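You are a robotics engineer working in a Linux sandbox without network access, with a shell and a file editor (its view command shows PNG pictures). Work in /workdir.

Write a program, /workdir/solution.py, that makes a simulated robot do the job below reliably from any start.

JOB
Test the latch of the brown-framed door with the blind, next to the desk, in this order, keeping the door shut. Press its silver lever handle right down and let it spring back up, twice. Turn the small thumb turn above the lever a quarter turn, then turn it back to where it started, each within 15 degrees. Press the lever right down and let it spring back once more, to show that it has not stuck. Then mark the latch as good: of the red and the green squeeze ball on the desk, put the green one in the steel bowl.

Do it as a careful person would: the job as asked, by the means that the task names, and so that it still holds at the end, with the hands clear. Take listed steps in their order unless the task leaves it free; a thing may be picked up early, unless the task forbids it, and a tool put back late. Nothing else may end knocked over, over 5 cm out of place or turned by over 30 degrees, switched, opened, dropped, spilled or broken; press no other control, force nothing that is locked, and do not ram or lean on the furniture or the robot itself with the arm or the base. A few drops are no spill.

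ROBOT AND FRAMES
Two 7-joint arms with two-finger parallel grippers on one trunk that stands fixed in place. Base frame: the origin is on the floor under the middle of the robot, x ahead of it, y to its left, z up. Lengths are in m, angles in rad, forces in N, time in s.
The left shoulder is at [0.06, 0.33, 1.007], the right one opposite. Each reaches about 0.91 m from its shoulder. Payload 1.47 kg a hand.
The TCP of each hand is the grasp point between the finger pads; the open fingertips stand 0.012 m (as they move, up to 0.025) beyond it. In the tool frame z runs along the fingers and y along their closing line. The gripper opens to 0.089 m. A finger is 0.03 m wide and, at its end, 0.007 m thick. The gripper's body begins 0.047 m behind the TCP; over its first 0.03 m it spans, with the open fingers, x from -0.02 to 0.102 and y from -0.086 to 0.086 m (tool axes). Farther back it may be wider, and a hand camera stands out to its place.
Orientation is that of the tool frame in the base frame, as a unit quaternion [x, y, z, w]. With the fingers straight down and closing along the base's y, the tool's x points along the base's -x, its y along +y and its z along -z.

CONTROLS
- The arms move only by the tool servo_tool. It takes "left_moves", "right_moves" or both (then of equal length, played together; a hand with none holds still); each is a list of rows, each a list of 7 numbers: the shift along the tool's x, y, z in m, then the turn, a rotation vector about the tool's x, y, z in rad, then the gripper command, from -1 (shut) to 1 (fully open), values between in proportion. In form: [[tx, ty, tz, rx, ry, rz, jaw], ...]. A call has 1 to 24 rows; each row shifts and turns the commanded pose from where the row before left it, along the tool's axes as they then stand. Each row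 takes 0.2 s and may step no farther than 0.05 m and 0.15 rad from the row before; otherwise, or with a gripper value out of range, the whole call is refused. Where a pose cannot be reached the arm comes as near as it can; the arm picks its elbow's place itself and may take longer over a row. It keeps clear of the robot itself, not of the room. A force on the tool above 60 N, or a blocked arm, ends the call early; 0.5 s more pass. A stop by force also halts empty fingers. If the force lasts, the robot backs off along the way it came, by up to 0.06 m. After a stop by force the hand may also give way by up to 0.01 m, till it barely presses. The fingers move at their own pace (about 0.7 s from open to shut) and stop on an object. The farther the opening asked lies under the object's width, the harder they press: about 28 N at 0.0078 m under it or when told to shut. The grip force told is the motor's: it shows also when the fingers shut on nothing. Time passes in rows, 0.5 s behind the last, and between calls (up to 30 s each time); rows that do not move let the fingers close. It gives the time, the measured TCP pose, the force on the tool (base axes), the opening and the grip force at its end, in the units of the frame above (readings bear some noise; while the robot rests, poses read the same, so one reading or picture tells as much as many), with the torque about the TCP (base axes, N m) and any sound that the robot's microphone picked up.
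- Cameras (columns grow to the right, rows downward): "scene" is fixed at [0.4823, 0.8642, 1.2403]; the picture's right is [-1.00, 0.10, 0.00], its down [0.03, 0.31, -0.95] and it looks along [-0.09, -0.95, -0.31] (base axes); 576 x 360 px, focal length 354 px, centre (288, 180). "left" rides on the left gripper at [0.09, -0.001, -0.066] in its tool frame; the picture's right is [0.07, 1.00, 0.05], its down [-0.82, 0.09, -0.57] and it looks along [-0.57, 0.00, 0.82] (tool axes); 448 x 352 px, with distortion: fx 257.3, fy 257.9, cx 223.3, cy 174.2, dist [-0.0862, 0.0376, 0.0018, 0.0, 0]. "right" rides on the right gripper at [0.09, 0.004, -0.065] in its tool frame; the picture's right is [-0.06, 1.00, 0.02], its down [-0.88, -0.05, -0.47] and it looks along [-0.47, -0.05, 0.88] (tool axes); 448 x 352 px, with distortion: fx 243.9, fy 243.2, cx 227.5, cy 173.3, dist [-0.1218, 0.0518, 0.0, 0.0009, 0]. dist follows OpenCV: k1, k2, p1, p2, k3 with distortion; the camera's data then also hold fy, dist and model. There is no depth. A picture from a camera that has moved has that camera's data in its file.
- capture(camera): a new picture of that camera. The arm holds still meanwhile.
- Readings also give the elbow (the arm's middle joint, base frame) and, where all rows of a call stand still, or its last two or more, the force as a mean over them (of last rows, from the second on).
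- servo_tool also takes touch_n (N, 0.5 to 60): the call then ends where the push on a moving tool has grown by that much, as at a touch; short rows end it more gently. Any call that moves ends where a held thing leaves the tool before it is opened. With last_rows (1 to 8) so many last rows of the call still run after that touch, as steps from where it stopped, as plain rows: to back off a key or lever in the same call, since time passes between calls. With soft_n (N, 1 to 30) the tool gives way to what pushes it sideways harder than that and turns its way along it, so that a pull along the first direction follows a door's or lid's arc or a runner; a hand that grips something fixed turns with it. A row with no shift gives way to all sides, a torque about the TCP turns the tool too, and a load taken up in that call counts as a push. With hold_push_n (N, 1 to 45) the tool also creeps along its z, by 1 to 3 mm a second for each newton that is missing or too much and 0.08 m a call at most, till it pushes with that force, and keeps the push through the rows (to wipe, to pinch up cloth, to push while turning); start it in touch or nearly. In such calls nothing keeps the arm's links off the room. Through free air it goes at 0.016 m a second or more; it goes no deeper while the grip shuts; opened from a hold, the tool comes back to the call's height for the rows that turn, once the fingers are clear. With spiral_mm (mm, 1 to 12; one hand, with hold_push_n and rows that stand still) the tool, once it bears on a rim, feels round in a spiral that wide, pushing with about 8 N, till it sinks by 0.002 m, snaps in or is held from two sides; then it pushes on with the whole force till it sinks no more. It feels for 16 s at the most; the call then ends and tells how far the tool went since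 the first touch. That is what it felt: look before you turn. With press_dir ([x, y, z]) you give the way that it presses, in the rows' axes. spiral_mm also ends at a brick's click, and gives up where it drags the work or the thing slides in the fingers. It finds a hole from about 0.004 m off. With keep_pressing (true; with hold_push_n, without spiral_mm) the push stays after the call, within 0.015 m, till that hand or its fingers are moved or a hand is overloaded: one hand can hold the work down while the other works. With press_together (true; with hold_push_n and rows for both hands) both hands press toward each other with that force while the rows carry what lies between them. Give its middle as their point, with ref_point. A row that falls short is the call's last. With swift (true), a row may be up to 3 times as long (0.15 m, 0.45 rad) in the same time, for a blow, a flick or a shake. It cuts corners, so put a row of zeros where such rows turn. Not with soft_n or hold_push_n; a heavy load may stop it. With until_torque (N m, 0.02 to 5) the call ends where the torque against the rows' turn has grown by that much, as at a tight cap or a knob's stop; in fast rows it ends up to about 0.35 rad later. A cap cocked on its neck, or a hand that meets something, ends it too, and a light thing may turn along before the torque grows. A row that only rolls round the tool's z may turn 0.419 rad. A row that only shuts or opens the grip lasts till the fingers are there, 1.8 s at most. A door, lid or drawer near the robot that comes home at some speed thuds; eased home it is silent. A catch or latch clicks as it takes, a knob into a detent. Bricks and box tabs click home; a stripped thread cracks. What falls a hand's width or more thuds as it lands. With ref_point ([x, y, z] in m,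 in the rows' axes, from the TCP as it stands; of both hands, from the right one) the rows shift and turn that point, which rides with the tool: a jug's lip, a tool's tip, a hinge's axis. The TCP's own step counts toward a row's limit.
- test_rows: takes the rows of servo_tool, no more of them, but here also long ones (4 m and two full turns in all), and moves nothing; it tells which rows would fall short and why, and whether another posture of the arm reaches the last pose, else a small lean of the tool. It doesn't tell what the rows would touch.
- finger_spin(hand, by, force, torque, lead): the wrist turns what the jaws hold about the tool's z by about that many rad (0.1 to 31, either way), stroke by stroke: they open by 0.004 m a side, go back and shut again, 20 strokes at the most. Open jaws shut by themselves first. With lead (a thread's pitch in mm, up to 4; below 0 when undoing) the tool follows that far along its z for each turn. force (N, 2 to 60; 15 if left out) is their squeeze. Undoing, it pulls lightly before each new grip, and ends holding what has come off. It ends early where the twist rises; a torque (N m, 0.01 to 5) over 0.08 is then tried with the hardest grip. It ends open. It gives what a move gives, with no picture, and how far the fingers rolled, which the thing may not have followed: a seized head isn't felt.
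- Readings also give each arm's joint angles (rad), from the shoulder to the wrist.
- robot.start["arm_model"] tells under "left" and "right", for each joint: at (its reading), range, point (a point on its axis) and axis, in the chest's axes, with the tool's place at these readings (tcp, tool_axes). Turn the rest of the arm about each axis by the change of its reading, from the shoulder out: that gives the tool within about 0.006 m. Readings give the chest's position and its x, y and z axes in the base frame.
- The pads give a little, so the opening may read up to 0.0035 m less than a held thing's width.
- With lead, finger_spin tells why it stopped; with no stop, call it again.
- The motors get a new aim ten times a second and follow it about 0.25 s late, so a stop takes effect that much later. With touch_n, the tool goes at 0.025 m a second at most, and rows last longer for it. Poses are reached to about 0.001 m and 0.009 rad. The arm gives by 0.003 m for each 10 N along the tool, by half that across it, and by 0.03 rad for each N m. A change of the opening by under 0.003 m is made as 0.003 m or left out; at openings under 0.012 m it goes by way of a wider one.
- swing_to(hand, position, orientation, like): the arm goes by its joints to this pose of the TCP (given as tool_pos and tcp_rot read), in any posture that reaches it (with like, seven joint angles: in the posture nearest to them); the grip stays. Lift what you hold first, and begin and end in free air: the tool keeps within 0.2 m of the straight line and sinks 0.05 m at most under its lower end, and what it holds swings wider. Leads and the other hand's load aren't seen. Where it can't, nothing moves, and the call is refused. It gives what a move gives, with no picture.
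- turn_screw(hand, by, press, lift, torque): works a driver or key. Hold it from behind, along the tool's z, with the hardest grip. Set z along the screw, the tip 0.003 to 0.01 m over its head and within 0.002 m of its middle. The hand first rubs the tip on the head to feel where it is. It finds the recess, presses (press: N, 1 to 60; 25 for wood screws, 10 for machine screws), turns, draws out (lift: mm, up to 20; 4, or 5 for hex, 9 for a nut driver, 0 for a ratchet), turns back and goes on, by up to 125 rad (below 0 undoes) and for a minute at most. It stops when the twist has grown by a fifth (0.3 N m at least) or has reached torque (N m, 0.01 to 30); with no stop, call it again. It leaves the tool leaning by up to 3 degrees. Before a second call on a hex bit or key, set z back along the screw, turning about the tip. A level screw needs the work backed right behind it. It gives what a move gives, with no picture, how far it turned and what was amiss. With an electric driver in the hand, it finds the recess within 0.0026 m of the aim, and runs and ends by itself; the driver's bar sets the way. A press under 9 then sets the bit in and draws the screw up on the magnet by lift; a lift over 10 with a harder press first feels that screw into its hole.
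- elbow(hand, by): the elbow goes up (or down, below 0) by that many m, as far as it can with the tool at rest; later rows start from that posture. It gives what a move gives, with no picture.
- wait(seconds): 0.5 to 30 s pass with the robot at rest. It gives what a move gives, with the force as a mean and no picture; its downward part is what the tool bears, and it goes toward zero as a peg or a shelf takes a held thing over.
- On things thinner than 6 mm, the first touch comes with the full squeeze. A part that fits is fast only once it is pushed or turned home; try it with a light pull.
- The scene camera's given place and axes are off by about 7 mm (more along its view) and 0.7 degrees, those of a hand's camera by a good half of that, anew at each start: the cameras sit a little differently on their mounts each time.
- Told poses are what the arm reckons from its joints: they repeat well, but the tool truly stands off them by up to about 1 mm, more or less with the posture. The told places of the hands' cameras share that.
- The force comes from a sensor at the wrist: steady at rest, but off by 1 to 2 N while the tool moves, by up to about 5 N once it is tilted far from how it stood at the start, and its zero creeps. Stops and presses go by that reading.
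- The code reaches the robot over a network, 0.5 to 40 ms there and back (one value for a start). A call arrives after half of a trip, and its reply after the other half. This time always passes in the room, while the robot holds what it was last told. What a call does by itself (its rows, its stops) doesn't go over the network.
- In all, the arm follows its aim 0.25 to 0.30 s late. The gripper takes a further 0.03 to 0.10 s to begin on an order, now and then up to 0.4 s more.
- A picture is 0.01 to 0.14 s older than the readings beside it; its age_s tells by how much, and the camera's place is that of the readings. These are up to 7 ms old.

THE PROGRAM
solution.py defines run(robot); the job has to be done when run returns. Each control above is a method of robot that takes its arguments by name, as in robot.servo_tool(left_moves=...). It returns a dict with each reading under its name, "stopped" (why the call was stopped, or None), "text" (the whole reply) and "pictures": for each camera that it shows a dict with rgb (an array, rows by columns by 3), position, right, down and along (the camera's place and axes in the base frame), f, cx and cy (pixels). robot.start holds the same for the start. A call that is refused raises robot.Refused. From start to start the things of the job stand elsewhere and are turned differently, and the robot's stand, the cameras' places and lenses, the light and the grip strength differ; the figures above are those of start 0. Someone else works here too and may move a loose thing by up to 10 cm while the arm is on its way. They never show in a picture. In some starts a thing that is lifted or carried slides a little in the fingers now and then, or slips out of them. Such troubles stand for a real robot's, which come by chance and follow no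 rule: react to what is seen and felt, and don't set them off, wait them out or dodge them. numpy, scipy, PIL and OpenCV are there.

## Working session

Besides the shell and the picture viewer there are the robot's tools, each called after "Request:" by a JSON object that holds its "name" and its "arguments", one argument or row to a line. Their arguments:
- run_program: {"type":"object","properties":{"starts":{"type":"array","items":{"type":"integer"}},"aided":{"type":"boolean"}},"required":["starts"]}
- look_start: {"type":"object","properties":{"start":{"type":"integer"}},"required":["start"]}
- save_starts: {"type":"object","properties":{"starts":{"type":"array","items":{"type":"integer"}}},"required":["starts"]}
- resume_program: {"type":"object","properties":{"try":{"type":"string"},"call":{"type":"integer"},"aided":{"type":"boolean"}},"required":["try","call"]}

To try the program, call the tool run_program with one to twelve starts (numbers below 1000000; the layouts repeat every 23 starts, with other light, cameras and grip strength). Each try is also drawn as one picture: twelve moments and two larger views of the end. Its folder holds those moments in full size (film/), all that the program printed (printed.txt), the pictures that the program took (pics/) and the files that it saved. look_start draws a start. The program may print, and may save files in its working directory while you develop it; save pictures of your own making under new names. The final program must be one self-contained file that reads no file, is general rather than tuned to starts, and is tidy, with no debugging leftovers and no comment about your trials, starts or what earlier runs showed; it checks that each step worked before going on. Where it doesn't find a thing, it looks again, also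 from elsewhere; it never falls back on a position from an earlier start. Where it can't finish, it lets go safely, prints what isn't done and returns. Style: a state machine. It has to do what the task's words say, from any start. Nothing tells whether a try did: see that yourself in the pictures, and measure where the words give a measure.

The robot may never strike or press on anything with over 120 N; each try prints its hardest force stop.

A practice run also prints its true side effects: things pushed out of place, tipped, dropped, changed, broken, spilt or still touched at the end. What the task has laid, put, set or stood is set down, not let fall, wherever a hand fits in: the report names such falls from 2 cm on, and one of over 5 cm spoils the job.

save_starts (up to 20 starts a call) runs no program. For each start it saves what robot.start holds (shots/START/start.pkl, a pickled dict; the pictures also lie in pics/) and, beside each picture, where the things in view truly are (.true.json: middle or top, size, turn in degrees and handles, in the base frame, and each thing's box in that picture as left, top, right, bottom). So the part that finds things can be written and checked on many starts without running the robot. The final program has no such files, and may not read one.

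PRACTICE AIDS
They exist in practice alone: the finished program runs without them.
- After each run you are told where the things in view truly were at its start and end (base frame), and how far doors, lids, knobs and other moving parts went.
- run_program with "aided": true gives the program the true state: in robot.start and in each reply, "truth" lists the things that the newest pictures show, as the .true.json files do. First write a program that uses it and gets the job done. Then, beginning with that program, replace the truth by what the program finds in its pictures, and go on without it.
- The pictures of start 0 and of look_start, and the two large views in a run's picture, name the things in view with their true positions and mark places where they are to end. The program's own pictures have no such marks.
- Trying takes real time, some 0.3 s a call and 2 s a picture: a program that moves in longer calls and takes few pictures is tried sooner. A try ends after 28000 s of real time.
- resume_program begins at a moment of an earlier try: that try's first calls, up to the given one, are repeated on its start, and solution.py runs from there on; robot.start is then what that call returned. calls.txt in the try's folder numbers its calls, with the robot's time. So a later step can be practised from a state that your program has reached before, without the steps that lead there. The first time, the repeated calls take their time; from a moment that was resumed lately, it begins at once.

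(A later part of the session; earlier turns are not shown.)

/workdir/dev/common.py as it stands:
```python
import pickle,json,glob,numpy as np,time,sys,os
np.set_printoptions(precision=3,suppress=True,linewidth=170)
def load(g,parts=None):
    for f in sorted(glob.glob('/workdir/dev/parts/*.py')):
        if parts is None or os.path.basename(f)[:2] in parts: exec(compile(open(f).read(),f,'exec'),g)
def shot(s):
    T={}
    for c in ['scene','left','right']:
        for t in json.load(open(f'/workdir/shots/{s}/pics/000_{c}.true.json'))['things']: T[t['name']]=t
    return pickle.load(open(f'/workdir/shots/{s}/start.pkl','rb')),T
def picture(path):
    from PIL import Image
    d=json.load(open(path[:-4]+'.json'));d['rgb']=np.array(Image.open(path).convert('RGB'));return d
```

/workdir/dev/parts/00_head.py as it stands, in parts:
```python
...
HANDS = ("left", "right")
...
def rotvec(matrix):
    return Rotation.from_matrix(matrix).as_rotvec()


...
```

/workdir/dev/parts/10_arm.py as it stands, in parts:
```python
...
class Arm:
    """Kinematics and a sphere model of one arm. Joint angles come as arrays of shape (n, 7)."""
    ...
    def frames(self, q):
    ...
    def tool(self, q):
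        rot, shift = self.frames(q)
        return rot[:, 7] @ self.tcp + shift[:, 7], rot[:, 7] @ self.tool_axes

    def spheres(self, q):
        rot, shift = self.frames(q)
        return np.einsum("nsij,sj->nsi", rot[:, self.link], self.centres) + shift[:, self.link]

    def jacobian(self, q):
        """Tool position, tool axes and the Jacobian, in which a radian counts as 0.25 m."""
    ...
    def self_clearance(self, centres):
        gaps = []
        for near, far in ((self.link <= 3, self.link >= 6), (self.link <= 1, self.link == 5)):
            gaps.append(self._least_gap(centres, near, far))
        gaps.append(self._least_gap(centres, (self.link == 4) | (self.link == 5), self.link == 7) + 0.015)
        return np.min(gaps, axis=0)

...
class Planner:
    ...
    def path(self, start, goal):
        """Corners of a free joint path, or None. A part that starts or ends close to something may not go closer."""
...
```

```bash
cd /workdir/dev; N=22 python3 t9.py ../runs/010_start14 | cut -c1-190; cat > t12.py <<'E'
from common import *
import re
load(globals())
st,_=shot(14);arms={h:Arm(h,st) for h in HANDS}
seen=[]
for d in sorted(glob.glob('/workdir/runs/00[789]_start*')):
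    state=''
    for l in open(d+'/printed.txt'):
        if l.startswith('--'): state=l.split()[1]
        m=re.match(r'(off|refused.*) (left|right) \[(.*?)\] \[(.*?)\]',l)
        if m:
            h=m[2];q=np.array(m[3].split(),float);like=np.array(m[4].split(),float);a=arms[h]
            if any(np.abs(like-x).max()<.1 for x in seen): continue
            seen.append(like)
            rot,sh=a.frames(like[None]);el=rot[0,3]@a.points[3]+sh[0,3];wr=rot[0,5]@a.points[5]+sh[0,5]
            dd=np.linalg.norm(a.spheres(q[None])-a.spheres(like[None]),axis=-1).max()
            print(d[-7:],state[:8],m[1][:3],h[0],like.round(2),'%.2f %.3f'%(np.linalg.norm(q-like),dd),'el',el.round(2),'wr',wr.round(2),'tcp',a.tool(like[None])[0][0].round(2),'self %.3f'%a.self_clearance(a.spheres(like[None]))[0],'sv %.3f'%np.linalg.svd(a.jacobian(like[None])[2][0])[1][-1])
E
python3 t12.py
```

```text
9 r [ 1.44 -0.75 -0.5   2.44  1.55  2.19  0.15] el [0.   0.17 0.25] wr [ 0.18 -0.14  0.26] oth 0.137 mast 0.085 plate 0.219 
9 r [ 1.56 -0.63 -0.77  2.66  1.61  2.22  0.22] el [0.04 0.14 0.26] wr [ 0.2  -0.15  0.14] oth 0.049 mast 0.116 plate 0.219 
0.394 r [-0.47  1.6   2.46  2.25 -2.63  0.21  1.09] el [0.28 0.1  0.03] wr [ 0.23 -0.14  0.28] oth 0.195 mast 0.102 plate 0.217 
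          ->el [-0.01  0.1   0.28] wr [ 0.21 -0.17  0.24] oth 0.194 mast 0.102 plate 0.219
0.368 r [ 2.61 -1.51 -1.56  2.15  1.46  1.38 -0.44] el [0.28 0.1  0.02] wr [ 0.34 -0.24  0.01] oth 0.337 mast 0.277 plate 0.219 
          ->el [ 0.12 -0.09  0.26] wr [ 0.3  -0.25  0.01] oth 0.337 mast 0.190 plate 0.219
0.36 r [-0.62  1.33  2.17  1.91 -2.34  0.34  1.17] el [0.25 0.13 0.1 ] wr [ 0.35 -0.16  0.28] oth 0.090 mast 0.240 plate 0.219 
          ->el [ 0.02 -0.02  0.3 ] wr [ 0.34 -0.17  0.27] oth 0.090 mast 0.202 plate 0.219
0.254 l [-1.04  1.23 -2.68  2.25  1.38  1.05  2.35] el [0.11 0.24 0.14] wr [-0.13  0.1   0.36] oth 0.438 mast 0.275 plate 0.219 
          ->el [0.2  0.02 0.22] wr [-0.13  0.06  0.34] oth 0.393 mast 0.201 plate 0.219
0.231 r [ 2.39 -1.48 -1.41  2.35  0.95  0.95  0.54] el [0.25 0.16 0.04] wr [ 0.31 -0.18  0.07] oth 0.279 mast 0.249 plate 0.219 
          ->el [0.17 0.09 0.23] wr [ 0.32 -0.18  0.08] oth 0.279 mast 0.248 plate 0.219
0.17 r [ 2.89 -1.31 -0.34  2.05  1.36 -0.79  0.18] el [0.27 0.05 0.12] wr [ 0.13 -0.1   0.41] oth 0.308 mast 0.143 plate 0.219 
          ->el [0.17 0.17 0.17] wr [ 0.11 -0.11  0.37] oth 0.307 mast 0.143 plate 0.219
0.164 r [ 2.5  -1.49 -1.49  2.25  1.21  1.16  0.05] el [0.26 0.13 0.03] wr [ 0.33 -0.21  0.04] oth 0.305 mast 0.277 plate 0.219 
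          ->el [0.22 0.09 0.17] wr [ 0.33 -0.21  0.04] oth 0.305 mast 0.277 plate 0.219
0.114 r [ 2.17 -1.44 -1.26  2.56  0.44  0.53  1.53] el [0.2  0.21 0.05] wr [ 0.26 -0.13  0.1 ] oth 0.283 mast 0.250 plate 0.219 
          ->el [0.16 0.2  0.15] wr [ 0.27 -0.13  0.13] oth 0.283 mast 0.250 plate 0.219
0.111 r [-0.76  1.07  1.88  1.57 -2.06  0.47  1.24] el [0.21 0.14 0.16] wr [ 0.45 -0.09  0.28] oth 0.159 mast 0.254 plate 0.219 
          ->el [0.16 0.09 0.23] wr [ 0.46 -0.08  0.3 ] oth 0.159 mast 0.258 plate 0.219
0.071 r [ 2.28 -1.46 -1.34  2.46  0.7   0.74  1.04] el [0.23 0.19 0.05] wr [ 0.29 -0.16  0.09] oth 0.282 mast 0.239 plate 0.219 
          ->el [0.21 0.18 0.11] wr [ 0.29 -0.16  0.1 ] oth 0.282 mast 0.238 plate 0.219
0.049 r [ 1.64 -0.02 -1.47  1.38 -0.15  2.21  0.2 ] el [ 0.05 -0.    0.29] wr [ 0.37 -0.05  0.43] oth 0.473 mast 0.257 plate 0.219 
          ->el [ 0.05 -0.01  0.29] wr [ 0.37 -0.06  0.43] oth 0.442 mast 0.214 plate 0.219
0.037 r [-1.94 -1.12  0.68  2.33 -0.03  0.01 -1.23] el [ 0.12 -0.22  0.16] wr [0.2 0.1 0.3] oth 0.279 mast 0.145 plate 0.219 
          ->el [ 0.09 -0.22  0.18] wr [0.18 0.09 0.32] oth 0.280 mast 0.123 plate 0.219
0.026 l [ 1.46 -1.1  -1.04  2.2   1.42 -0.5   0.46] el [0.02 0.25 0.16] wr [0.32 0.09 0.24] oth 0.168 mast 0.242 plate 0.219 
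0.023 l [-0.15 -0.01  0.36  1.46  0.98  1.92  0.44] el [ 0.05 -0.01  0.29] wr [ 0.37 -0.08  0.41] oth 0.156 mast 0.206 plate 0.219 
0.02 r [ 1.99 -0.2  -0.52  1.65  0.7  -0.24  0.84] el [0.03 0.   0.3 ] wr [ 0.07 -0.33  0.4 ] oth 0.224 mast 0.075 plate 0.219 
0.02 r [ 2.76 -0.77  0.01  1.68  1.   -0.72  0.43] el [0.15 0.06 0.25] wr [-0.05 -0.02  0.52] oth 0.564 mast 0.070 plate 0.219 
0.019 l [ 1.35  0.9  -1.71  2.03  0.4  -0.14 -2.62] el [ 0.1  -0.21  0.19] wr [ 0.41 -0.04  0.17] oth 0.099 mast 0.159 plate 0.219 
0.019 r [ 2.59 -0.94 -0.4   1.92  1.14 -0.61  0.4 ] el [0.19 0.09 0.21] wr [ 0.07 -0.14  0.45] oth 0.351 mast 0.109 plate 0.219 
0.017 l [ 1.6  -1.26 -0.93  2.35  1.92 -0.92  0.61] el [0.05 0.27 0.12] wr [0.28 0.03 0.23] oth 0.103 mast 0.255 plate 0.219 
0.016 r [-0.39  1.01  1.52  1.71 -1.7   0.97  1.77] el [0.25 0.05 0.15] wr [ 0.41 -0.27  0.16] oth 0.094 mast 0.222 plate 0.219 
140
oth [0.05, 0.05, 0.094, 0.097, 0.099, 0.103, 0.11, 0.112]
mast [0.052, 0.057, 0.058, 0.06, 0.061, 0.061, 0.063, 0.066]
plate [0.219, 0.219, 0.219, 0.219, 0.219, 0.219, 0.219, 0.219]
_start2 PICK_BAL off r [ 1.58  1.58 -2.23  2.26  1.93  0.78 -0.25] 0.45 0.090 el [ 0.1  -0.04  1.04] wr [ 0.35 -0.19  1.23] tcp [ 0.58 -0.3   1.27] self 0.062 sv 0.091
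_start2 PICK_BAL off r [ 1.61  1.65 -2.05  1.91  1.84  1.11 -0.21] 0.70 0.118 el [ 0.09 -0.03  1.01] wr [ 0.4  -0.05  1.17] tcp [ 0.65 -0.06  1.1 ] self 0.062 sv 0.114
_start3 FIND_DOO off l [ 2.54 -1.5  -0.6   2.2  -1.19  1.76 -2.65] 0.92 0.175 el [0.31 0.47 1.07] wr [0.29 0.23 1.33] tcp [0.32 0.04 1.16] self 0.062 sv 0.134
_start3 MEASURE_ off r [ 0.44 -1.08  0.41  1.54  0.06  2.23  1.54] 0.76 0.133 el [-0.16 -0.41  1.19] wr [-0.16 -0.26  1.5 ] tcp [ 0.01 -0.2   1.32] self 0.062 sv 0.113
_start3 PRESS_LE ref l [ 1.64  0.8  -0.34  1.81  0.6  -0.97 -0.09] 0.79 0.162 el [0.06 0.08 1.17] wr [ 0.16 -0.15  0.93] tcp [ 0.32 -0.34  1.01] self 0.062 sv 0.083
_start5 MEASURE_ off l [ 0.51  0.04  0.66  1.79 -2.11  0.16  0.8 ] 0.49 0.033 el [0.09 0.28 1.3 ] wr [ 0.23 -0.05  1.29] tcp [ 0.29 -0.29  1.21] self 0.062 sv 0.036
_start6 MEASURE_ off r [ 0.84 -0.98 -0.06  1.15 -0.07  2.08 -2.28] 0.63 0.096 el [-0.08 -0.49  1.21] wr [-0.08 -0.52  1.56] tcp [ 0.09 -0.35  1.47] self 0.062 sv 0.071
_start7 FIND_DOO off l [ 2.31 -1.58 -0.61  2.36 -1.24  1.39 -2.66] 0.74 0.142 el [0.28 0.53 1.05] wr [0.28 0.27 1.29] tcp [0.33 0.04 1.2 ] self 0.062 sv 0.130
_start7 MEASURE_ off r [-1.75 -1.17  0.64  1.99  1.54  1.33 -0.01] 0.62 0.106 el [ 0.14 -0.09  1.16] wr [ 0.31 -0.29  1.39] tcp [ 0.54 -0.38  1.33] self 0.062 sv 0.121
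_start7 MEASURE_ off r [-1.96 -1.39  0.86  2.18  1.94  1.12 -0.5 ] 1.45 0.262 el [ 0.2  -0.08  1.09] wr [ 0.37 -0.33  1.28] tcp [ 0.59 -0.47  1.26] self 0.062 sv 0.117
_start7 MEASURE_ off r [-2.17 -1.62  1.08  2.37  2.34  0.9  -0.99] 0.74 0.150 el [ 0.26 -0.11  1.02] wr [ 0.37 -0.41  1.17] tcp [ 0.53 -0.62  1.18] self 0.062 sv 0.101
_start8 MEASURE_ off r [-1.32 -0.68  0.41  1.93 -0.31  1.14  1.61] 1.27 0.152 el [ 0.04 -0.18  1.27] wr [ 0.25 -0.42  1.43] tcp [ 0.29 -0.65  1.32] self 0.062 sv 0.102
_start8 MEASURE_ off r [-1.35 -0.88  0.61  2.25 -0.47  0.64  1.47] 1.55 0.202 el [ 0.05 -0.13  1.23] wr [ 0.28 -0.37  1.33] tcp [ 0.39 -0.6   1.3 ] self 0.062 sv 0.111
_start8 TURN_THU off r [-2.24 -1.26  0.86  2.6  -0.8  -1.08  1.64] 1.04 0.165 el [ 0.26 -0.14  1.13] wr [ 0.22 -0.48  1.2 ] tcp [ 0.45 -0.6   1.2 ] self 0.061 sv 0.077
start10 MEASURE_ off l [ 1.47  0.42 -0.42  2.32  0.44 -1.01 -0.03] 1.56 0.117 el [0.1  0.17 1.25] wr [0.24 0.   0.98] tcp [ 0.43 -0.16  1.03] self 0.062 sv 0.083
start11 MEASURE_ off r [ 0.71 -0.03 -0.25  2.61  1.59 -1.48 -0.57] 4.40 0.369 el [ 0.1  -0.31  1.3 ] wr [ 0.32 -0.2   1.05] tcp [ 0.41 -0.44  1.09] self 0.045 sv 0.112
start13 TURN_THU off l [ 0.59  0.99  1.56  1.28 -2.51  1.1   1.4 ] 0.46 0.059 el [0.24 0.15 1.17] wr [ 0.19 -0.19  1.26] tcp [ 0.3  -0.42  1.27] self 0.062 sv 0.099
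start14 FIND_DOO off l [ 2.31 -1.5  -0.6   2.31 -1.25  1.56 -2.45] 0.99 0.187 el [0.28 0.53 1.07] wr [0.28 0.27 1.31] tcp [0.35 0.06 1.18] self 0.062 sv 0.132
start14 MEASURE_ off r [-1.13 -0.55  0.76  1.68 -0.34  0.74  1.68] 1.17 0.107 el [ 0.04 -0.21  1.28] wr [ 0.34 -0.28  1.44] tcp [ 0.55 -0.43  1.43] self 0.062 sv 0.083
start15 MEASURE_ off r [-1.3  -0.44  0.87  1.54 -0.34  0.76  1.63] 1.36 0.098 el [ 0.07 -0.23  1.29] wr [ 0.37 -0.31  1.46] tcp [ 0.57 -0.47  1.44] self 0.062 sv 0.069
start16 MEASURE_ off l [ 0.33  0.08  0.45  2.07 -0.94 -0.99 -0.59] 1.92 0.116 el [0.12 0.29 1.3 ] wr [0.35 0.05 1.17] tcp [ 0.32 -0.19  1.27] self 0.062 sv 0.073
start16 MEASURE_ off l [ 0.48  0.45  0.6   1.93 -1.33 -1.22 -0.71] 5.71 0.188 el [0.19 0.23 1.25] wr [ 0.32 -0.06  1.09] tcp [ 0.14 -0.22  1.18] self 0.057 sv 0.084
start16 MEASURE_ off l [ 0.66  0.71  0.66  1.98 -0.91 -1.28 -0.73] 5.36 0.191 el [0.22 0.17 1.2 ] wr [ 0.22 -0.1   0.98] tcp [ 0.13 -0.28  1.14] self 0.054 sv 0.097
start16 MEASURE_ off l [ 0.7   0.61  0.63  2.04 -0.53 -1.15 -0.6 ] 5.01 0.182 el [0.19 0.18 1.22] wr [ 0.2  -0.09  1.  ] tcp [ 0.18 -0.31  1.13] self 0.058 sv 0.098
start16 MEASURE_ ref l [ 0.75  0.51  0.6   2.1  -0.15 -1.02 -0.48] 4.65 0.158 el [0.17 0.18 1.24] wr [ 0.18 -0.08  1.01] tcp [ 0.24 -0.32  1.11] self 0.062 sv 0.092
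start16 MEASURE_ off l [ 0.8   0.41  0.57  2.16  0.23 -0.89 -0.35] 2.83 0.228 el [0.15 0.2  1.26] wr [ 0.16 -0.07  1.03] tcp [ 0.28 -0.3   1.08] self 0.062 sv 0.078
start16 MEASURE_ off l [ 0.08  0.15  0.53  2.2  -0.94 -1.18 -0.63] 5.29 0.199 el [0.15 0.3  1.29] wr [0.39 0.11 1.11] tcp [ 0.37 -0.12  1.22] self 0.058 sv 0.089
start16 MEASURE_ off l [ 0.18  0.34  0.55  2.31 -0.44 -1.22 -0.58] 5.53 0.193 el [0.19 0.28 1.27] wr [0.35 0.09 1.02] tcp [ 0.45 -0.11  1.14] self 0.057 sv 0.096
start16 MEASURE_ off l [ 0.47  0.4   0.59  2.21 -0.1  -1.05 -0.5 ] 4.51 0.301 el [0.19 0.23 1.26] wr [ 0.27 -0.01  1.02] tcp [ 0.39 -0.22  1.12] self 0.061 sv 0.090
start16 MEASURE_ off l [-0.09  0.14  0.54  2.32 -1.27 -1.24 -0.35] 2.91 0.303 el [0.15 0.31 1.29] wr [0.39 0.17 1.08] tcp [ 0.35 -0.07  1.14] self 0.056 sv 0.092
start16 MEASURE_ off l [ 0.21  0.24  0.55  2.26 -0.78 -1.12 -0.35] 2.90 0.243 el [0.16 0.28 1.28] wr [0.35 0.07 1.07] tcp [ 0.36 -0.16  1.17] self 0.059 sv 0.085
start17 FIND_DOO off l [ 2.16 -1.45 -0.59  2.41 -1.37  1.41 -2.4 ] 1.16 0.217 el [0.24 0.55 1.09] wr [0.25 0.27 1.3 ] tcp [0.36 0.06 1.19] self 0.062 sv 0.130
start18 FIND_DOO off l [ 2.3  -1.46 -0.57  2.35 -1.37  1.56 -2.38] 1.33 0.245 el [0.27 0.53 1.08] wr [0.25 0.26 1.31] tcp [0.36 0.06 1.19] self 0.062 sv 0.131
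start18 PRESS_LE off l [ 0.81  1.    1.37  1.05 -2.43  0.79  1.4 ] 0.67 0.071 el [0.2  0.11 1.16] wr [ 0.17 -0.23  1.24] tcp [ 0.22 -0.48  1.25] self 0.062 sv 0.076
start18 TURN_THU off l [ 0.52  1.06  1.66  1.4  -2.57  1.15  1.39] 0.69 0.095 el [0.25 0.16 1.15] wr [ 0.18 -0.17  1.25] tcp [ 0.29 -0.41  1.26] self 0.062 sv 0.111
start19 MEASURE_ off l [-0.64  1.4   2.3   2.18 -0.75  0.68 -2.11] 0.37 0.052 el [0.31 0.47 1.09] wr [0.32 0.17 1.28] tcp [ 0.25 -0.08  1.3 ] self 0.062 sv 0.106
start19 FIND_THI off l [-1.6  -1.4   1.    1.21  0.85  1.52  0.76] 0.94 0.115 el [0.11 0.05 1.08] wr [ 0.37 -0.11  1.27] tcp [0.58 0.   1.18] self 0.062 sv 0.071
start19 FIND_THI off l [-1.7  -1.1   0.94  1.41  0.82  1.42  0.29] 0.52 0.072 el [0.13 0.09 1.17] wr [0.4 0.1 1.4] tcp [0.59 0.22 1.28] self 0.062 sv 0.083
start19 FIND_THI off l [-1.84 -1.47  1.06  1.42  0.82  1.42  0.78] 0.65 0.087 el [0.18 0.06 1.06] wr [0.49 0.03 1.23] tcp [0.64 0.21 1.14] self 0.062 sv 0.085
_start9 FIND_DOO off l [ 2.32 -1.36 -0.64  2.11 -1.13  1.53 -2.74] 0.61 0.112 el [0.27 0.51 1.11] wr [0.31 0.26 1.35] tcp [0.37 0.05 1.21] self 0.062 sv 0.126
```

```bash
cd /workdir/dev; cat > t13.py <<'E'
from common import *
load(globals())
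def samples(dirs):
  rows=[]
  for d in dirs:
    if not os.path.exists(d+'/log.pkl'): continue
    log=pickle.load(open(d+'/log.pkl','rb'));st=log[0][2];arms={h:Arm(h,st) for h in HANDS};prev=st
    for n,k,o in log[1:]:
      if n=='swing_to' and 'refused' not in o:
        h=k['hand'];m=np.ones(7) if h=='right' else np.array([-1,1,-1,1,-1,1,-1.]);a=arms['right']
        like=np.array(k['like'])*m;q=np.array(o[h+'_joint angles'])*m;q0=np.array(prev[h+'_joint angles'])*m
        rows.append((like,q,q0,h,d))
      if 't' in o: prev=o
  return rows,a
def elbow(a,q):
    rot,sh=a.frames(q[None]);return rot[0,3]@a.points[3]+sh[0,3]-a.points[0]
if __name__=='__main__':
  rows,a=samples(sys.argv[1:])
  X=[];y=[];D=[]
  for like,q,q0,h,d in rows:
    N=np.linalg.svd(a.jacobian(like[None])[2][0])[2][-1]
    ge=(elbow(a,like+1e-4*N)-elbow(a,like))/1e-4
    X.append([*N,*(N*like),*ge,(q0-like)@N]);y.append((q-like)@N);D.append(np.linalg.norm(q-like))
  X,y,D=map(np.array,(X,y,D));ok=D<.2
  for name,cols in (('q',range(14)),('elbow',[14,15,16]),('prev',[17]),('all',range(18))):
    c=list(cols);w=np.linalg.lstsq(X[ok][:,c],y[ok],rcond=None)[0];print(name,w,y[ok].std(),(y[ok]-X[ok][:,c]@w).std())
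  print(np.column_stack([X[~ok]@w,y[~ok],D[~ok],X[~ok,17]]))
E
python3 t13.py ../runs/010_start14
```

```text
q [ 0.012  0.003  0.025 -0.317  0.004  0.076  0.01  -0.034 -0.044 -0.057  0.262 -0.04  -0.056 -0.046] 0.06917322811245752 0.030288733494565172
elbow [ 0.032 -0.154  0.459] 0.06917322811245752 0.06519582727742305
prev [0.084] 0.06917322811245752 0.06171020358282096
all [ 0.006  0.01   0.018 -0.204 -0.002  0.057 -0.002 -0.033 -0.174 -0.052  0.208 -0.037 -0.045 -0.042  0.051 -0.061 -0.588  0.024] 0.06917322811245752 0.02936371029150396
[[ 0.035  0.242  0.242  0.295]
 [-0.024 -0.743  0.752 -0.243]
 [-0.031  0.849  3.     0.83 ]
 [-0.105 -0.539  3.022 -0.4  ]
 [-0.034 -0.338  0.338 -0.325]
 [ 0.048  0.661  0.662  0.351]
 [-0.166 -0.215  0.217 -0.33 ]
 [-0.095 -0.311  0.311 -0.41 ]
 [-0.042 -0.747  0.761  0.466]
 [-0.048 -0.411  0.414 -0.315]
 [-0.03  -1.204  1.239 -0.017]
 [ 0.044  0.878  0.886  0.91 ]
 [-0.03  -1.857  3.559 -0.621]
 [-0.066 -1.586  1.765 -0.265]
 [-0.114 -0.71   0.728 -0.73 ]
 [ 0.084  0.219  0.219  0.104]
 [ 0.037  0.297  0.3    0.36 ]
 [-0.143 -0.906  1.024 -0.489]]
```

View /workdir/runs/010_start14/film.png

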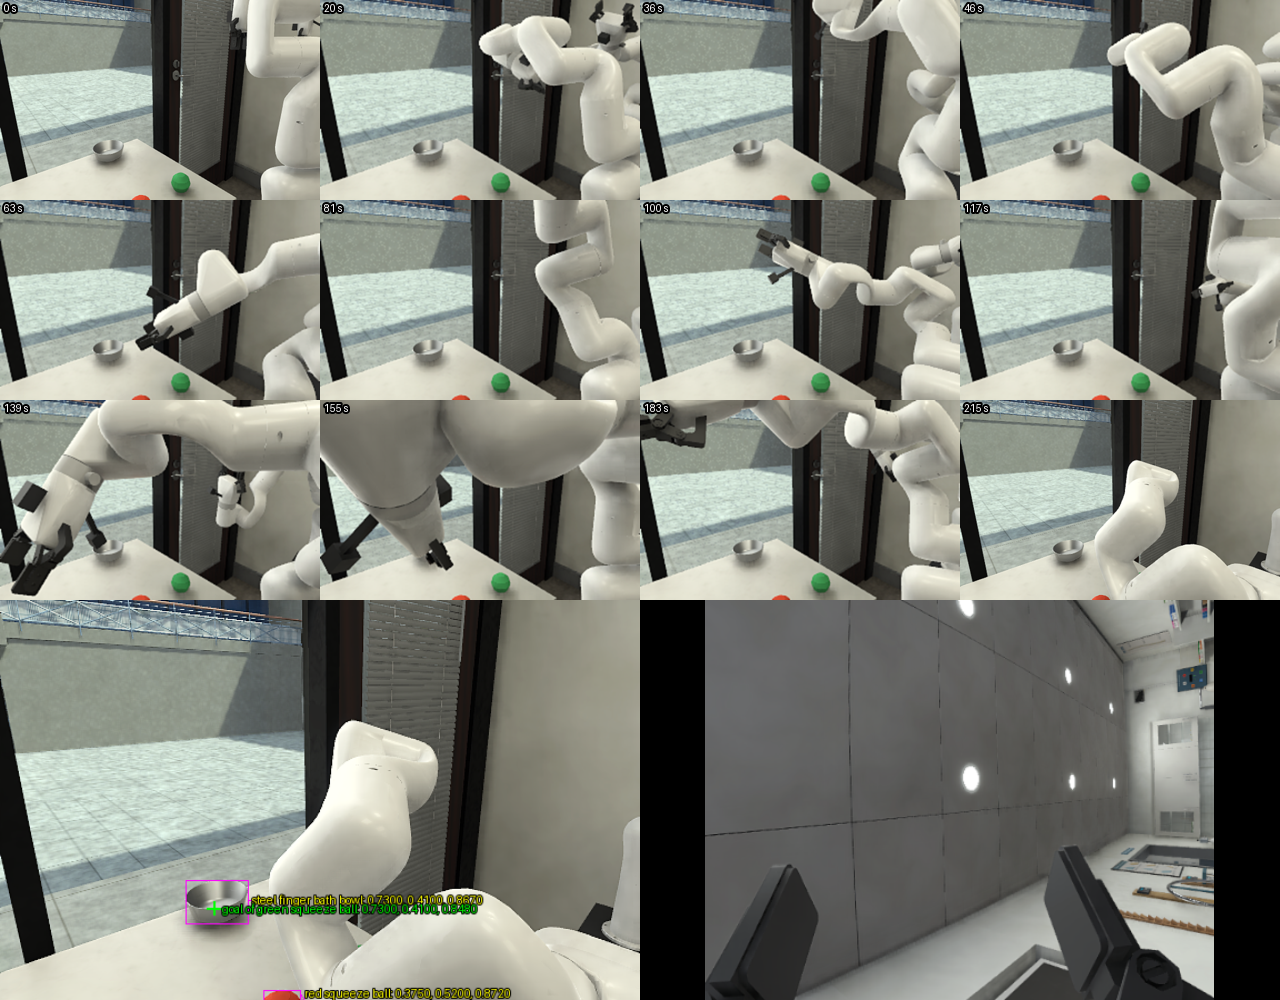

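```bash
cd /workdir/dev; export OMP_NUM_THREADS=1 OPENBLAS_NUM_THREADS=1; cat > t14.py <<'E'
from t13 import *
log=pickle.load(open('../runs/010_start14/log.pkl','rb'));st=log[0][2];arms={h:Arm(h,st) for h in HANDS}
e=[]
for n,k,o in log[1:]:
    if n=='swing_to' and 'refused' not in o:
        h=k['hand'];p,R=arms[h].tool(np.array([o[h+'_joint angles']]));e.append([np.linalg.norm(p[0]-o[h+'_tool_pos']),np.linalg.norm(rotvec(R[0].T@Rotation.from_quat(o[h+'_tcp_rot']).as_matrix())),np.linalg.norm(np.array(k['position'])-o[h+'_tool_pos']),(Rotation.from_quat(k['orientation']).inv()*Rotation.from_quat(o[h+'_tcp_rot'])).magnitude()])
print(np.percentile(e,[10,50,90,100],axis=0)*1e3);print(o['text'][:600])
rows,a=samples(['../runs/010_start14','../runs/011_start14'])
L=np.array([r[0] for r in rows]);Q=np.array([r[1] for r in rows]);Q0=np.array([r[2] for r in rows]);P,R=a.tool(L)
D=np.linalg.norm(Q-L,axis=1)
def sim(lam,k,tp,tr,w,ref,its=60):
    q=L.copy();live=np.ones(len(q),bool);n=np.zeros(len(q))
    for i in range(its):
        tcp,rot,J=a.jacobian(q);J[:,3:]*=w/.25;ep=P-tcp;er=rotvec(R@rot.transpose(0,2,1))
        if i: live&=~((np.linalg.norm(ep,axis=1)<tp)&(np.linalg.norm(er,axis=1)<tr))
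        if not live.any(): break
        Jp=J.transpose(0,2,1)@np.linalg.inv(J@J.transpose(0,2,1)+lam*np.eye(6));pull=k*(ref-q)
        dq=np.einsum('nij,nj->ni',Jp,np.hstack([ep,w*er])-np.einsum('nij,nj->ni',J,pull))+pull
        q[live]+=dq[live];n+=live
    return q,n,live
res=[]
for name,ref in (('mid',(a.low+a.high)/2),('home',np.array(st['right_joint angles']))):
 for lam in (1e-5,1e-4,1e-3,2.5e-3):
  for k in (.01,.02,.05):
   for tp,tr in ((1e-4,1e-3),(5e-4,5e-3),(1e-3,1e-2),(1e-3,1e-3),(2e-3,2e-2)):
    for w in (.3,1):
     q,n,live=sim(lam,k,tp,tr,w,ref,30);err=np.linalg.norm(q-Q,axis=1)
     res.append((np.median(err),name,lam,k,tp,tr,w,n[D>.4].mean(),n[D<.2].mean()))
res.sort()
for r in res[:8]: print(r)
res.sort(key=lambda r:-r[-2]/r[-1])
for r in res[:8]: print(r)
E
python3 t14.py
```

```text
[[ 0.248  0.842  0.311  1.908]
 [ 0.54   1.789  0.78   3.972]
 [ 0.864  2.846  1.767  6.474]
 [ 2.287  4.57   6.99  16.692]]
t: 214.8
left_tool_pos: [0.4807, 0.2935, 1.0315]
left_tcp_rot: [0.205, 0.877, -0.173, 0.397]
left_contact_force: [-0.2, -0.4, 0.2]
left_wrist_torque: [0.08, 0.05, 0.0]
left_opening: 0.089
left_grip_force: 0.0
left_joint angles: [1.569, -1.208, -0.937, 2.342, 1.965, -0.873, 0.578]
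left_elbow: [0.1018, 0.5929, 1.1399]
right_tool_pos: [-0.4072, -0.1132, 1.5548]
right_tcp_rot: [-0.444, -0.054, 0.508, 0.736]
right_contact_force: [0.7, 1.9, -0.4]
right_wrist_torque: [0.22, 0.01, 0.26]
right_opening: 0.089
right_grip_force: 0.0
right_joint angles: [2.567, 0.028, 0.471, 1.555, 0.717, -0.946, 1.07]
rig
(np.float64(0.023800968362714302), 'mid', 0.0001, 0.05, 0.002, 0.02, 0.3, np.float64(1.0), np.float64(1.0))
(np.float64(0.02400969957066868), 'mid', 0.0001, 0.05, 0.002, 0.02, 1, np.float64(1.0), np.float64(1.0))
(np.float64(0.024212871147105606), 'mid', 1e-05, 0.05, 0.002, 0.02, 0.3, np.float64(1.0), np.float64(1.0))
(np.float64(0.02424559801575593), 'mid', 1e-05, 0.05, 0.002, 0.02, 1, np.float64(1.0), np.float64(1.0))
(np.float64(0.02455670228049211), 'mid', 1e-05, 0.05, 0.001, 0.01, 0.3, np.float64(6.375), np.float64(1.1898734177215189))
(np.float64(0.02456676167650606), 'mid', 1e-05, 0.05, 0.001, 0.01, 1, np.float64(6.375), np.float64(1.1898734177215189))
(np.float64(0.024632571183133917), 'mid', 0.0001, 0.05, 0.001, 0.01, 0.3, np.float64(6.5), np.float64(1.2088607594936709))
(np.float64(0.024658338749918553), 'mid', 0.0001, 0.05, 0.001, 0.01, 1, np.float64(6.5), np.float64(1.2088607594936709))
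(np.float64(0.025590485713786998), 'mid', 1e-05, 0.05, 0.0005, 0.005, 1, np.float64(16.3125), np.float64(1.6772151898734178))
(np.float64(0.025594023065649747), 'mid', 1e-05, 0.05, 0.0005, 0.005, 0.3, np.float64(16.28125), np.float64(1.6772151898734178))
(np.float64(0.02502787569794205), 'mid', 0.0001, 0.05, 0.0005, 0.005, 0.3, np.float64(16.4375), np.float64(1.7151898734177216))
(np.float64(0.02504136889881227), 'mid', 0.0001, 0.05, 0.0005, 0.005, 1, np.float64(16.4375), np.float64(1.7151898734177216))
(np.float64(0.026074794703923942), 'mid', 1e-05, 0.05, 0.001, 0.001, 1, np.float64(16.125), np.float64(1.7974683544303798))
(np.float64(0.02606944353445476), 'mid', 0.0001, 0.05, 0.001, 0.001, 1, np.float64(16.09375), np.float64(1.7974683544303798))
(np.float64(0.02606839636843005), 'mid', 1e-05, 0.05, 0.001, 0.001, 0.3, np.float64(16.09375), np.float64(1.8037974683544304))
(np.float64(0.028206457433904784), 'mid', 0.0001, 0.05, 0.001, 0.001, 0.3, np.float64(16.1875), np.float64(1.8670886075949367))
```

```bash
cd /workdir/dev; export OMP_NUM_THREADS=1 OPENBLAS_NUM_THREADS=1; cat > t15.py <<'E'
from t13 import *
import re
rows,a=samples(sorted(glob.glob('../runs/0*_start*')))
L=[r[0] for r in rows];Q=[r[1] for r in rows]
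for d in sorted(glob.glob('/workdir/runs/00[789]_start*')):
    for l in open(d+'/printed.txt'):
        m=re.match(r'(off|refused.*) (left|right) \[(.*?)\] \[(.*?)\]',l)
        if m:
            s=np.ones(7) if m[2]=='right' else np.array([-1,1,-1,1,-1,1,-1.]);like=np.array(m[4].split(),float)*s
            if any(np.abs(like-x).max()<.1 for x in L): continue
            L.append(like);Q.append(np.array(m[3].split(),float)*s)
L,Q=np.array(L),np.array(Q);D=np.linalg.norm(Q-L,axis=1)
P,R,J=a.jacobian(L);N=np.linalg.svd(J)[2][:,-1];s=(N*((a.low+a.high)/2-L)).sum(1)*.05
p,r=a.tool(L+N*s[:,None]);ep=np.linalg.norm(p-P,axis=1)*1e3;er=np.linalg.norm(rotvec(r@R.transpose(0,2,1)),axis=1)*1e3
dd=np.linalg.norm(a.spheres(Q)-a.spheres(L),axis=-1).max(1)
for i in np.argsort(-np.abs(s)):
    if abs(s[i])>.075 or dd[i]>.03: print('s %.3f ep %.2f er %.1f  D %.2f dd %.3f along %.2f %s'%(abs(s[i]),ep[i],er[i],D[i],dd[i],(Q[i]-L[i])@N[i]*np.sign(s[i]),'***' if dd[i]>.04 else ''))
E
python3 t15.py
```

```text
s 0.166 ep 2.77 er 7.6  D 1.04 dd 0.165 along 1.00 ***
s 0.160 ep 0.98 er 2.8  D 0.19 dd 0.016 along 0.19 
s 0.153 ep 0.70 er 1.2  D 0.22 dd 0.013 along 0.22 
s 0.146 ep 0.95 er 1.9  D 0.16 dd 0.011 along 0.16 
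s 0.136 ep 2.00 er 4.6  D 3.46 dd 0.401 along 2.95 ***
s 0.136 ep 2.00 er 4.6  D 3.51 dd 0.403 along 2.96 ***
s 0.136 ep 1.99 er 4.5  D 3.43 dd 0.399 along 2.93 ***
s 0.136 ep 1.99 er 4.5  D 3.42 dd 0.399 along 2.93 ***
s 0.132 ep 1.84 er 4.3  D 3.17 dd 0.386 along 2.76 ***
s 0.132 ep 1.84 er 4.3  D 3.17 dd 0.386 along 2.76 ***
s 0.130 ep 1.14 er 2.8  D 1.02 dd 0.170 along 0.91 ***
s 0.127 ep 1.69 er 4.0  D 2.86 dd 0.365 along 2.55 ***
s 0.127 ep 1.69 er 4.0  D 2.85 dd 0.365 along 2.55 ***
s 0.126 ep 0.98 er 3.0  D 0.12 dd 0.011 along 0.12 
s 0.126 ep 0.80 er 2.8  D 1.33 dd 0.244 along 1.28 ***
s 0.122 ep 1.54 er 3.6  D 2.52 dd 0.338 along 2.31 ***
s 0.122 ep 1.54 er 3.6  D 2.53 dd 0.338 along 2.31 ***
s 0.122 ep 1.26 er 3.0  D 0.15 dd 0.013 along 0.15 
s 0.120 ep 0.47 er 1.2  D 0.15 dd 0.013 along 0.13 
s 0.118 ep 0.70 er 2.4  D 1.16 dd 0.216 along 1.13 ***
s 0.117 ep 0.84 er 2.5  D 0.62 dd 0.106 along 0.62 ***
s 0.117 ep 1.38 er 3.2  D 2.16 dd 0.302 along 2.02 ***
s 0.117 ep 1.38 er 3.2  D 2.19 dd 0.306 along 2.04 ***
s 0.116 ep 0.78 er 2.6  D 0.92 dd 0.175 along 0.91 ***
s 0.114 ep 0.72 er 2.5  D 0.99 dd 0.186 along 0.97 ***
s 0.112 ep 1.08 er 2.9  D 0.13 dd 0.019 along 0.13 
s 0.112 ep 1.23 er 2.9  D 1.80 dd 0.262 along 1.71 ***
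s 0.111 ep 1.23 er 2.9  D 1.81 dd 0.263 along 1.72 ***
s 0.111 ep 0.53 er 1.7  D 0.14 dd 0.020 along 0.14 
s 0.111 ep 1.51 er 2.8  D 0.69 dd 0.093 along 0.68 ***
s 0.111 ep 0.51 er 1.2  D 0.73 dd 0.049 along 0.71 ***
s 0.110 ep 0.88 er 2.2  D 1.45 dd 0.262 along 1.41 ***
s 0.109 ep 0.73 er 0.8  D 0.02 dd 0.004 along 0.01 
s 0.109 ep 1.56 er 2.8  D 0.46 dd 0.058 along 0.46 ***
s 0.109 ep 1.23 er 2.7  D 0.70 dd 0.118 along 0.70 ***
s 0.106 ep 1.08 er 2.6  D 1.40 dd 0.211 along 1.36 ***
s 0.106 ep 1.08 er 2.6  D 1.41 dd 0.213 along 1.36 ***
s 0.106 ep 0.35 er 1.5  D 0.13 dd 0.013 along 0.13 
s 0.106 ep 0.70 er 2.4  D 0.74 dd 0.142 along 0.73 ***
s 0.106 ep 1.32 er 3.1  D 0.02 dd 0.003 along 0.02 
s 0.106 ep 0.67 er 2.2  D 0.11 dd 0.009 along 0.11 
s 0.104 ep 0.34 er 0.6  D 0.03 dd 0.003 along 0.03 
s 0.104 ep 0.16 er 0.2  D 0.13 dd 0.008 along 0.13 
s 0.103 ep 0.40 er 1.2  D 0.03 dd 0.004 along 0.02 
s 0.103 ep 0.19 er 0.2  D 0.11 dd 0.007 along 0.11 
s 0.103 ep 1.17 er 2.6  D 0.11 dd 0.016 along 0.11 
s 0.102 ep 0.47 er 1.1  D 0.05 dd 0.003 along 0.05 
s 0.101 ep 0.94 er 2.3  D 0.97 dd 0.151 along 0.96 ***
s 0.101 ep 0.94 er 2.3  D 0.98 dd 0.153 along 0.97 ***
s 0.101 ep 1.47 er 2.4  D 0.14 dd 0.015 along 0.14 
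s 0.101 ep 1.47 er 2.4  D 0.14 dd 0.016 along 0.14 
s 0.100 ep 0.97 er 1.8  D 0.09 dd 0.007 along 0.09 
s 0.099 ep 0.22 er 0.4  D 0.16 dd 0.015 along 0.16 
s 0.099 ep 0.15 er 0.7  D 0.07 dd 0.009 along 0.07 
s 0.099 ep 0.62 er 1.9  D 0.61 dd 0.111 along 0.60 ***
s 0.098 ep 0.18 er 0.4  D 0.09 dd 0.006 along 0.09 
s 0.098 ep 1.01 er 2.0  D 0.14 dd 0.020 along 0.14 
s 0.098 ep 1.01 er 2.0  D 0.14 dd 0.021 along 0.14 
s 0.097 ep 0.82 er 2.0  D 0.55 dd 0.087 along 0.54 ***
s 0.097 ep 0.82 er 2.0  D 0.54 dd 0.086 along 0.54 ***
s 0.097 ep 0.35 er 0.6  D 0.22 dd 0.014 along 0.22 
s 0.096 ep 0.35 er 0.3  D 0.09 dd 0.008 along 0.09 
s 0.095 ep 0.78 er 1.8  D 0.13 dd 0.021 along 0.13 
s 0.095 ep 0.78 er 1.8  D 0.14 dd 0.022 along 0.14 
s 0.095 ep 0.18 er 0.3  D 0.11 dd 0.012 along 0.11 
s 0.092 ep 0.31 er 1.1  D 3.02 dd 0.394 along 0.54 ***
s 0.091 ep 1.15 er 1.7  D 0.67 dd 0.071 along 0.66 ***
s 0.091 ep 0.41 er 0.6  D 0.07 dd 0.005 along 0.07 
s 0.089 ep 0.13 er 0.4  D 0.11 dd 0.009 along 0.11 
s 0.089 ep 0.23 er 0.3  D 0.31 dd 0.019 along 0.31 
s 0.089 ep 0.25 er 1.1  D 0.05 dd 0.009 along 0.05 
s 0.089 ep 0.47 er 1.2  D 0.11 dd 0.009 along 0.11 
s 0.088 ep 0.07 er 0.4  D 0.01 dd 0.001 along -0.01 
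s 0.088 ep 0.60 er 1.5  D 0.09 dd 0.008 along 0.09 
s 0.087 ep 0.38 er 0.4  D 0.11 dd 0.007 along 0.11 
s 0.085 ep 0.74 er 1.2  D 0.12 dd 0.008 along 0.12 
s 0.085 ep 0.74 er 1.2  D 0.16 dd 0.011 along 0.16 
s 0.085 ep 0.23 er 0.3  D 0.09 dd 0.005 along 0.08 
s 0.084 ep 0.17 er 0.4  D 0.10 dd 0.009 along 0.09 
s 0.081 ep 0.54 er 1.1  D 0.06 dd 0.003 along 0.05 
s 0.080 ep 0.20 er 0.6  D 0.09 dd 0.004 along 0.09 
s 0.079 ep 0.32 er 1.0  D 1.76 dd 0.254 along 1.59 ***
s 0.079 ep 0.21 er 0.6  D 0.06 dd 0.003 along 0.06 
s 0.078 ep 0.22 er 0.6  D 0.03 dd 0.002 along 0.03 
s 0.077 ep 0.22 er 0.6  D 0.11 dd 0.006 along 0.11 
s 0.077 ep 0.23 er 0.6  D 0.06 dd 0.003 along 0.06 
s 0.077 ep 0.50 er 1.2  D 0.13 dd 0.025 along 0.13 
s 0.076 ep 0.20 er 0.5  D 0.10 dd 0.006 along 0.10 
s 0.075 ep 0.38 er 1.0  D 0.74 dd 0.150 along 0.74 ***
s 0.073 ep 0.13 er 0.7  D 0.76 dd 0.114 along 0.75 ***
s 0.069 ep 0.38 er 1.1  D 0.52 dd 0.071 along 0.52 ***
s 0.058 ep 0.25 er 0.3  D 0.75 dd 0.111 along 0.74 ***
s 0.058 ep 0.26 er 0.6  D 0.45 dd 0.090 along 0.45 ***
s 0.055 ep 0.28 er 0.8  D 0.65 dd 0.085 along 0.65 ***
s 0.055 ep 0.06 er 0.0  D 0.66 dd 0.037 along 0.66 
s 0.053 ep 0.12 er 0.5  D 0.41 dd 0.071 along 0.41 ***
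s 0.052 ep 0.17 er 0.3  D 1.56 dd 0.116 along 1.54 ***
s 0.050 ep 0.22 er 0.6  D 0.94 dd 0.113 along 0.93 ***
s 0.048 ep 0.08 er 0.3  D 0.76 dd 0.133 along -0.76 ***
s 0.041 ep 0.17 er 0.2  D 0.79 dd 0.162 along 0.28 ***
s 0.036 ep 0.00 er 0.0  D 4.40 dd 0.369 along 1.95 ***
s 0.027 ep 0.04 er 0.2  D 1.24 dd 0.231 along 1.20 ***
s 0.026 ep 0.04 er 0.1  D 3.00 dd 0.360 along -0.85 ***
s 0.022 ep 0.02 er 0.1  D 0.63 dd 0.096 along -0.63 ***
s 0.022 ep 0.03 er 0.1  D 3.56 dd 0.368 along -1.86 ***
s 0.017 ep 0.02 er 0.0  D 4.51 dd 0.275 along -2.08 ***
s 0.017 ep 0.01 er 0.0  D 2.91 dd 0.309 along -1.61 ***
s 0.017 ep 0.01 er 0.0  D 1.27 dd 0.152 along 1.24 ***
s 0.016 ep 0.02 er 0.0  D 5.53 dd 0.182 along 3.27 ***
s 0.014 ep 0.01 er 0.0  D 5.29 dd 0.199 along 2.71 ***
s 0.013 ep 0.01 er 0.0  D 2.83 dd 0.227 along -1.02 ***
s 0.012 ep 0.01 er 0.0  D 4.65 dd 0.173 along 0.18 ***
s 0.010 ep 0.01 er 0.0  D 1.36 dd 0.098 along 1.23 ***
s 0.008 ep 0.01 er 0.0  D 5.01 dd 0.182 along 0.32 ***
s 0.008 ep 0.00 er 0.0  D 2.90 dd 0.245 along 2.72 ***
s 0.005 ep 0.00 er 0.0  D 5.36 dd 0.181 along 0.44 ***
s 0.003 ep 0.00 er 0.0  D 1.92 dd 0.116 along 1.91 ***
s 0.002 ep 0.00 er 0.0  D 1.17 dd 0.107 along 1.11 ***
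s 0.002 ep 0.00 er 0.0  D 0.49 dd 0.033 along 0.49 
s 0.001 ep 0.00 er 0.0  D 0.37 dd 0.052 along 0.36 ***
s 0.001 ep 0.00 er 0.0  D 1.55 dd 0.202 along 1.43 ***
s 0.001 ep 0.00 er 0.0  D 0.89 dd 0.164 along 0.88 ***
s 0.001 ep 0.00 er 0.0  D 5.71 dd 0.183 along 2.41 ***
```

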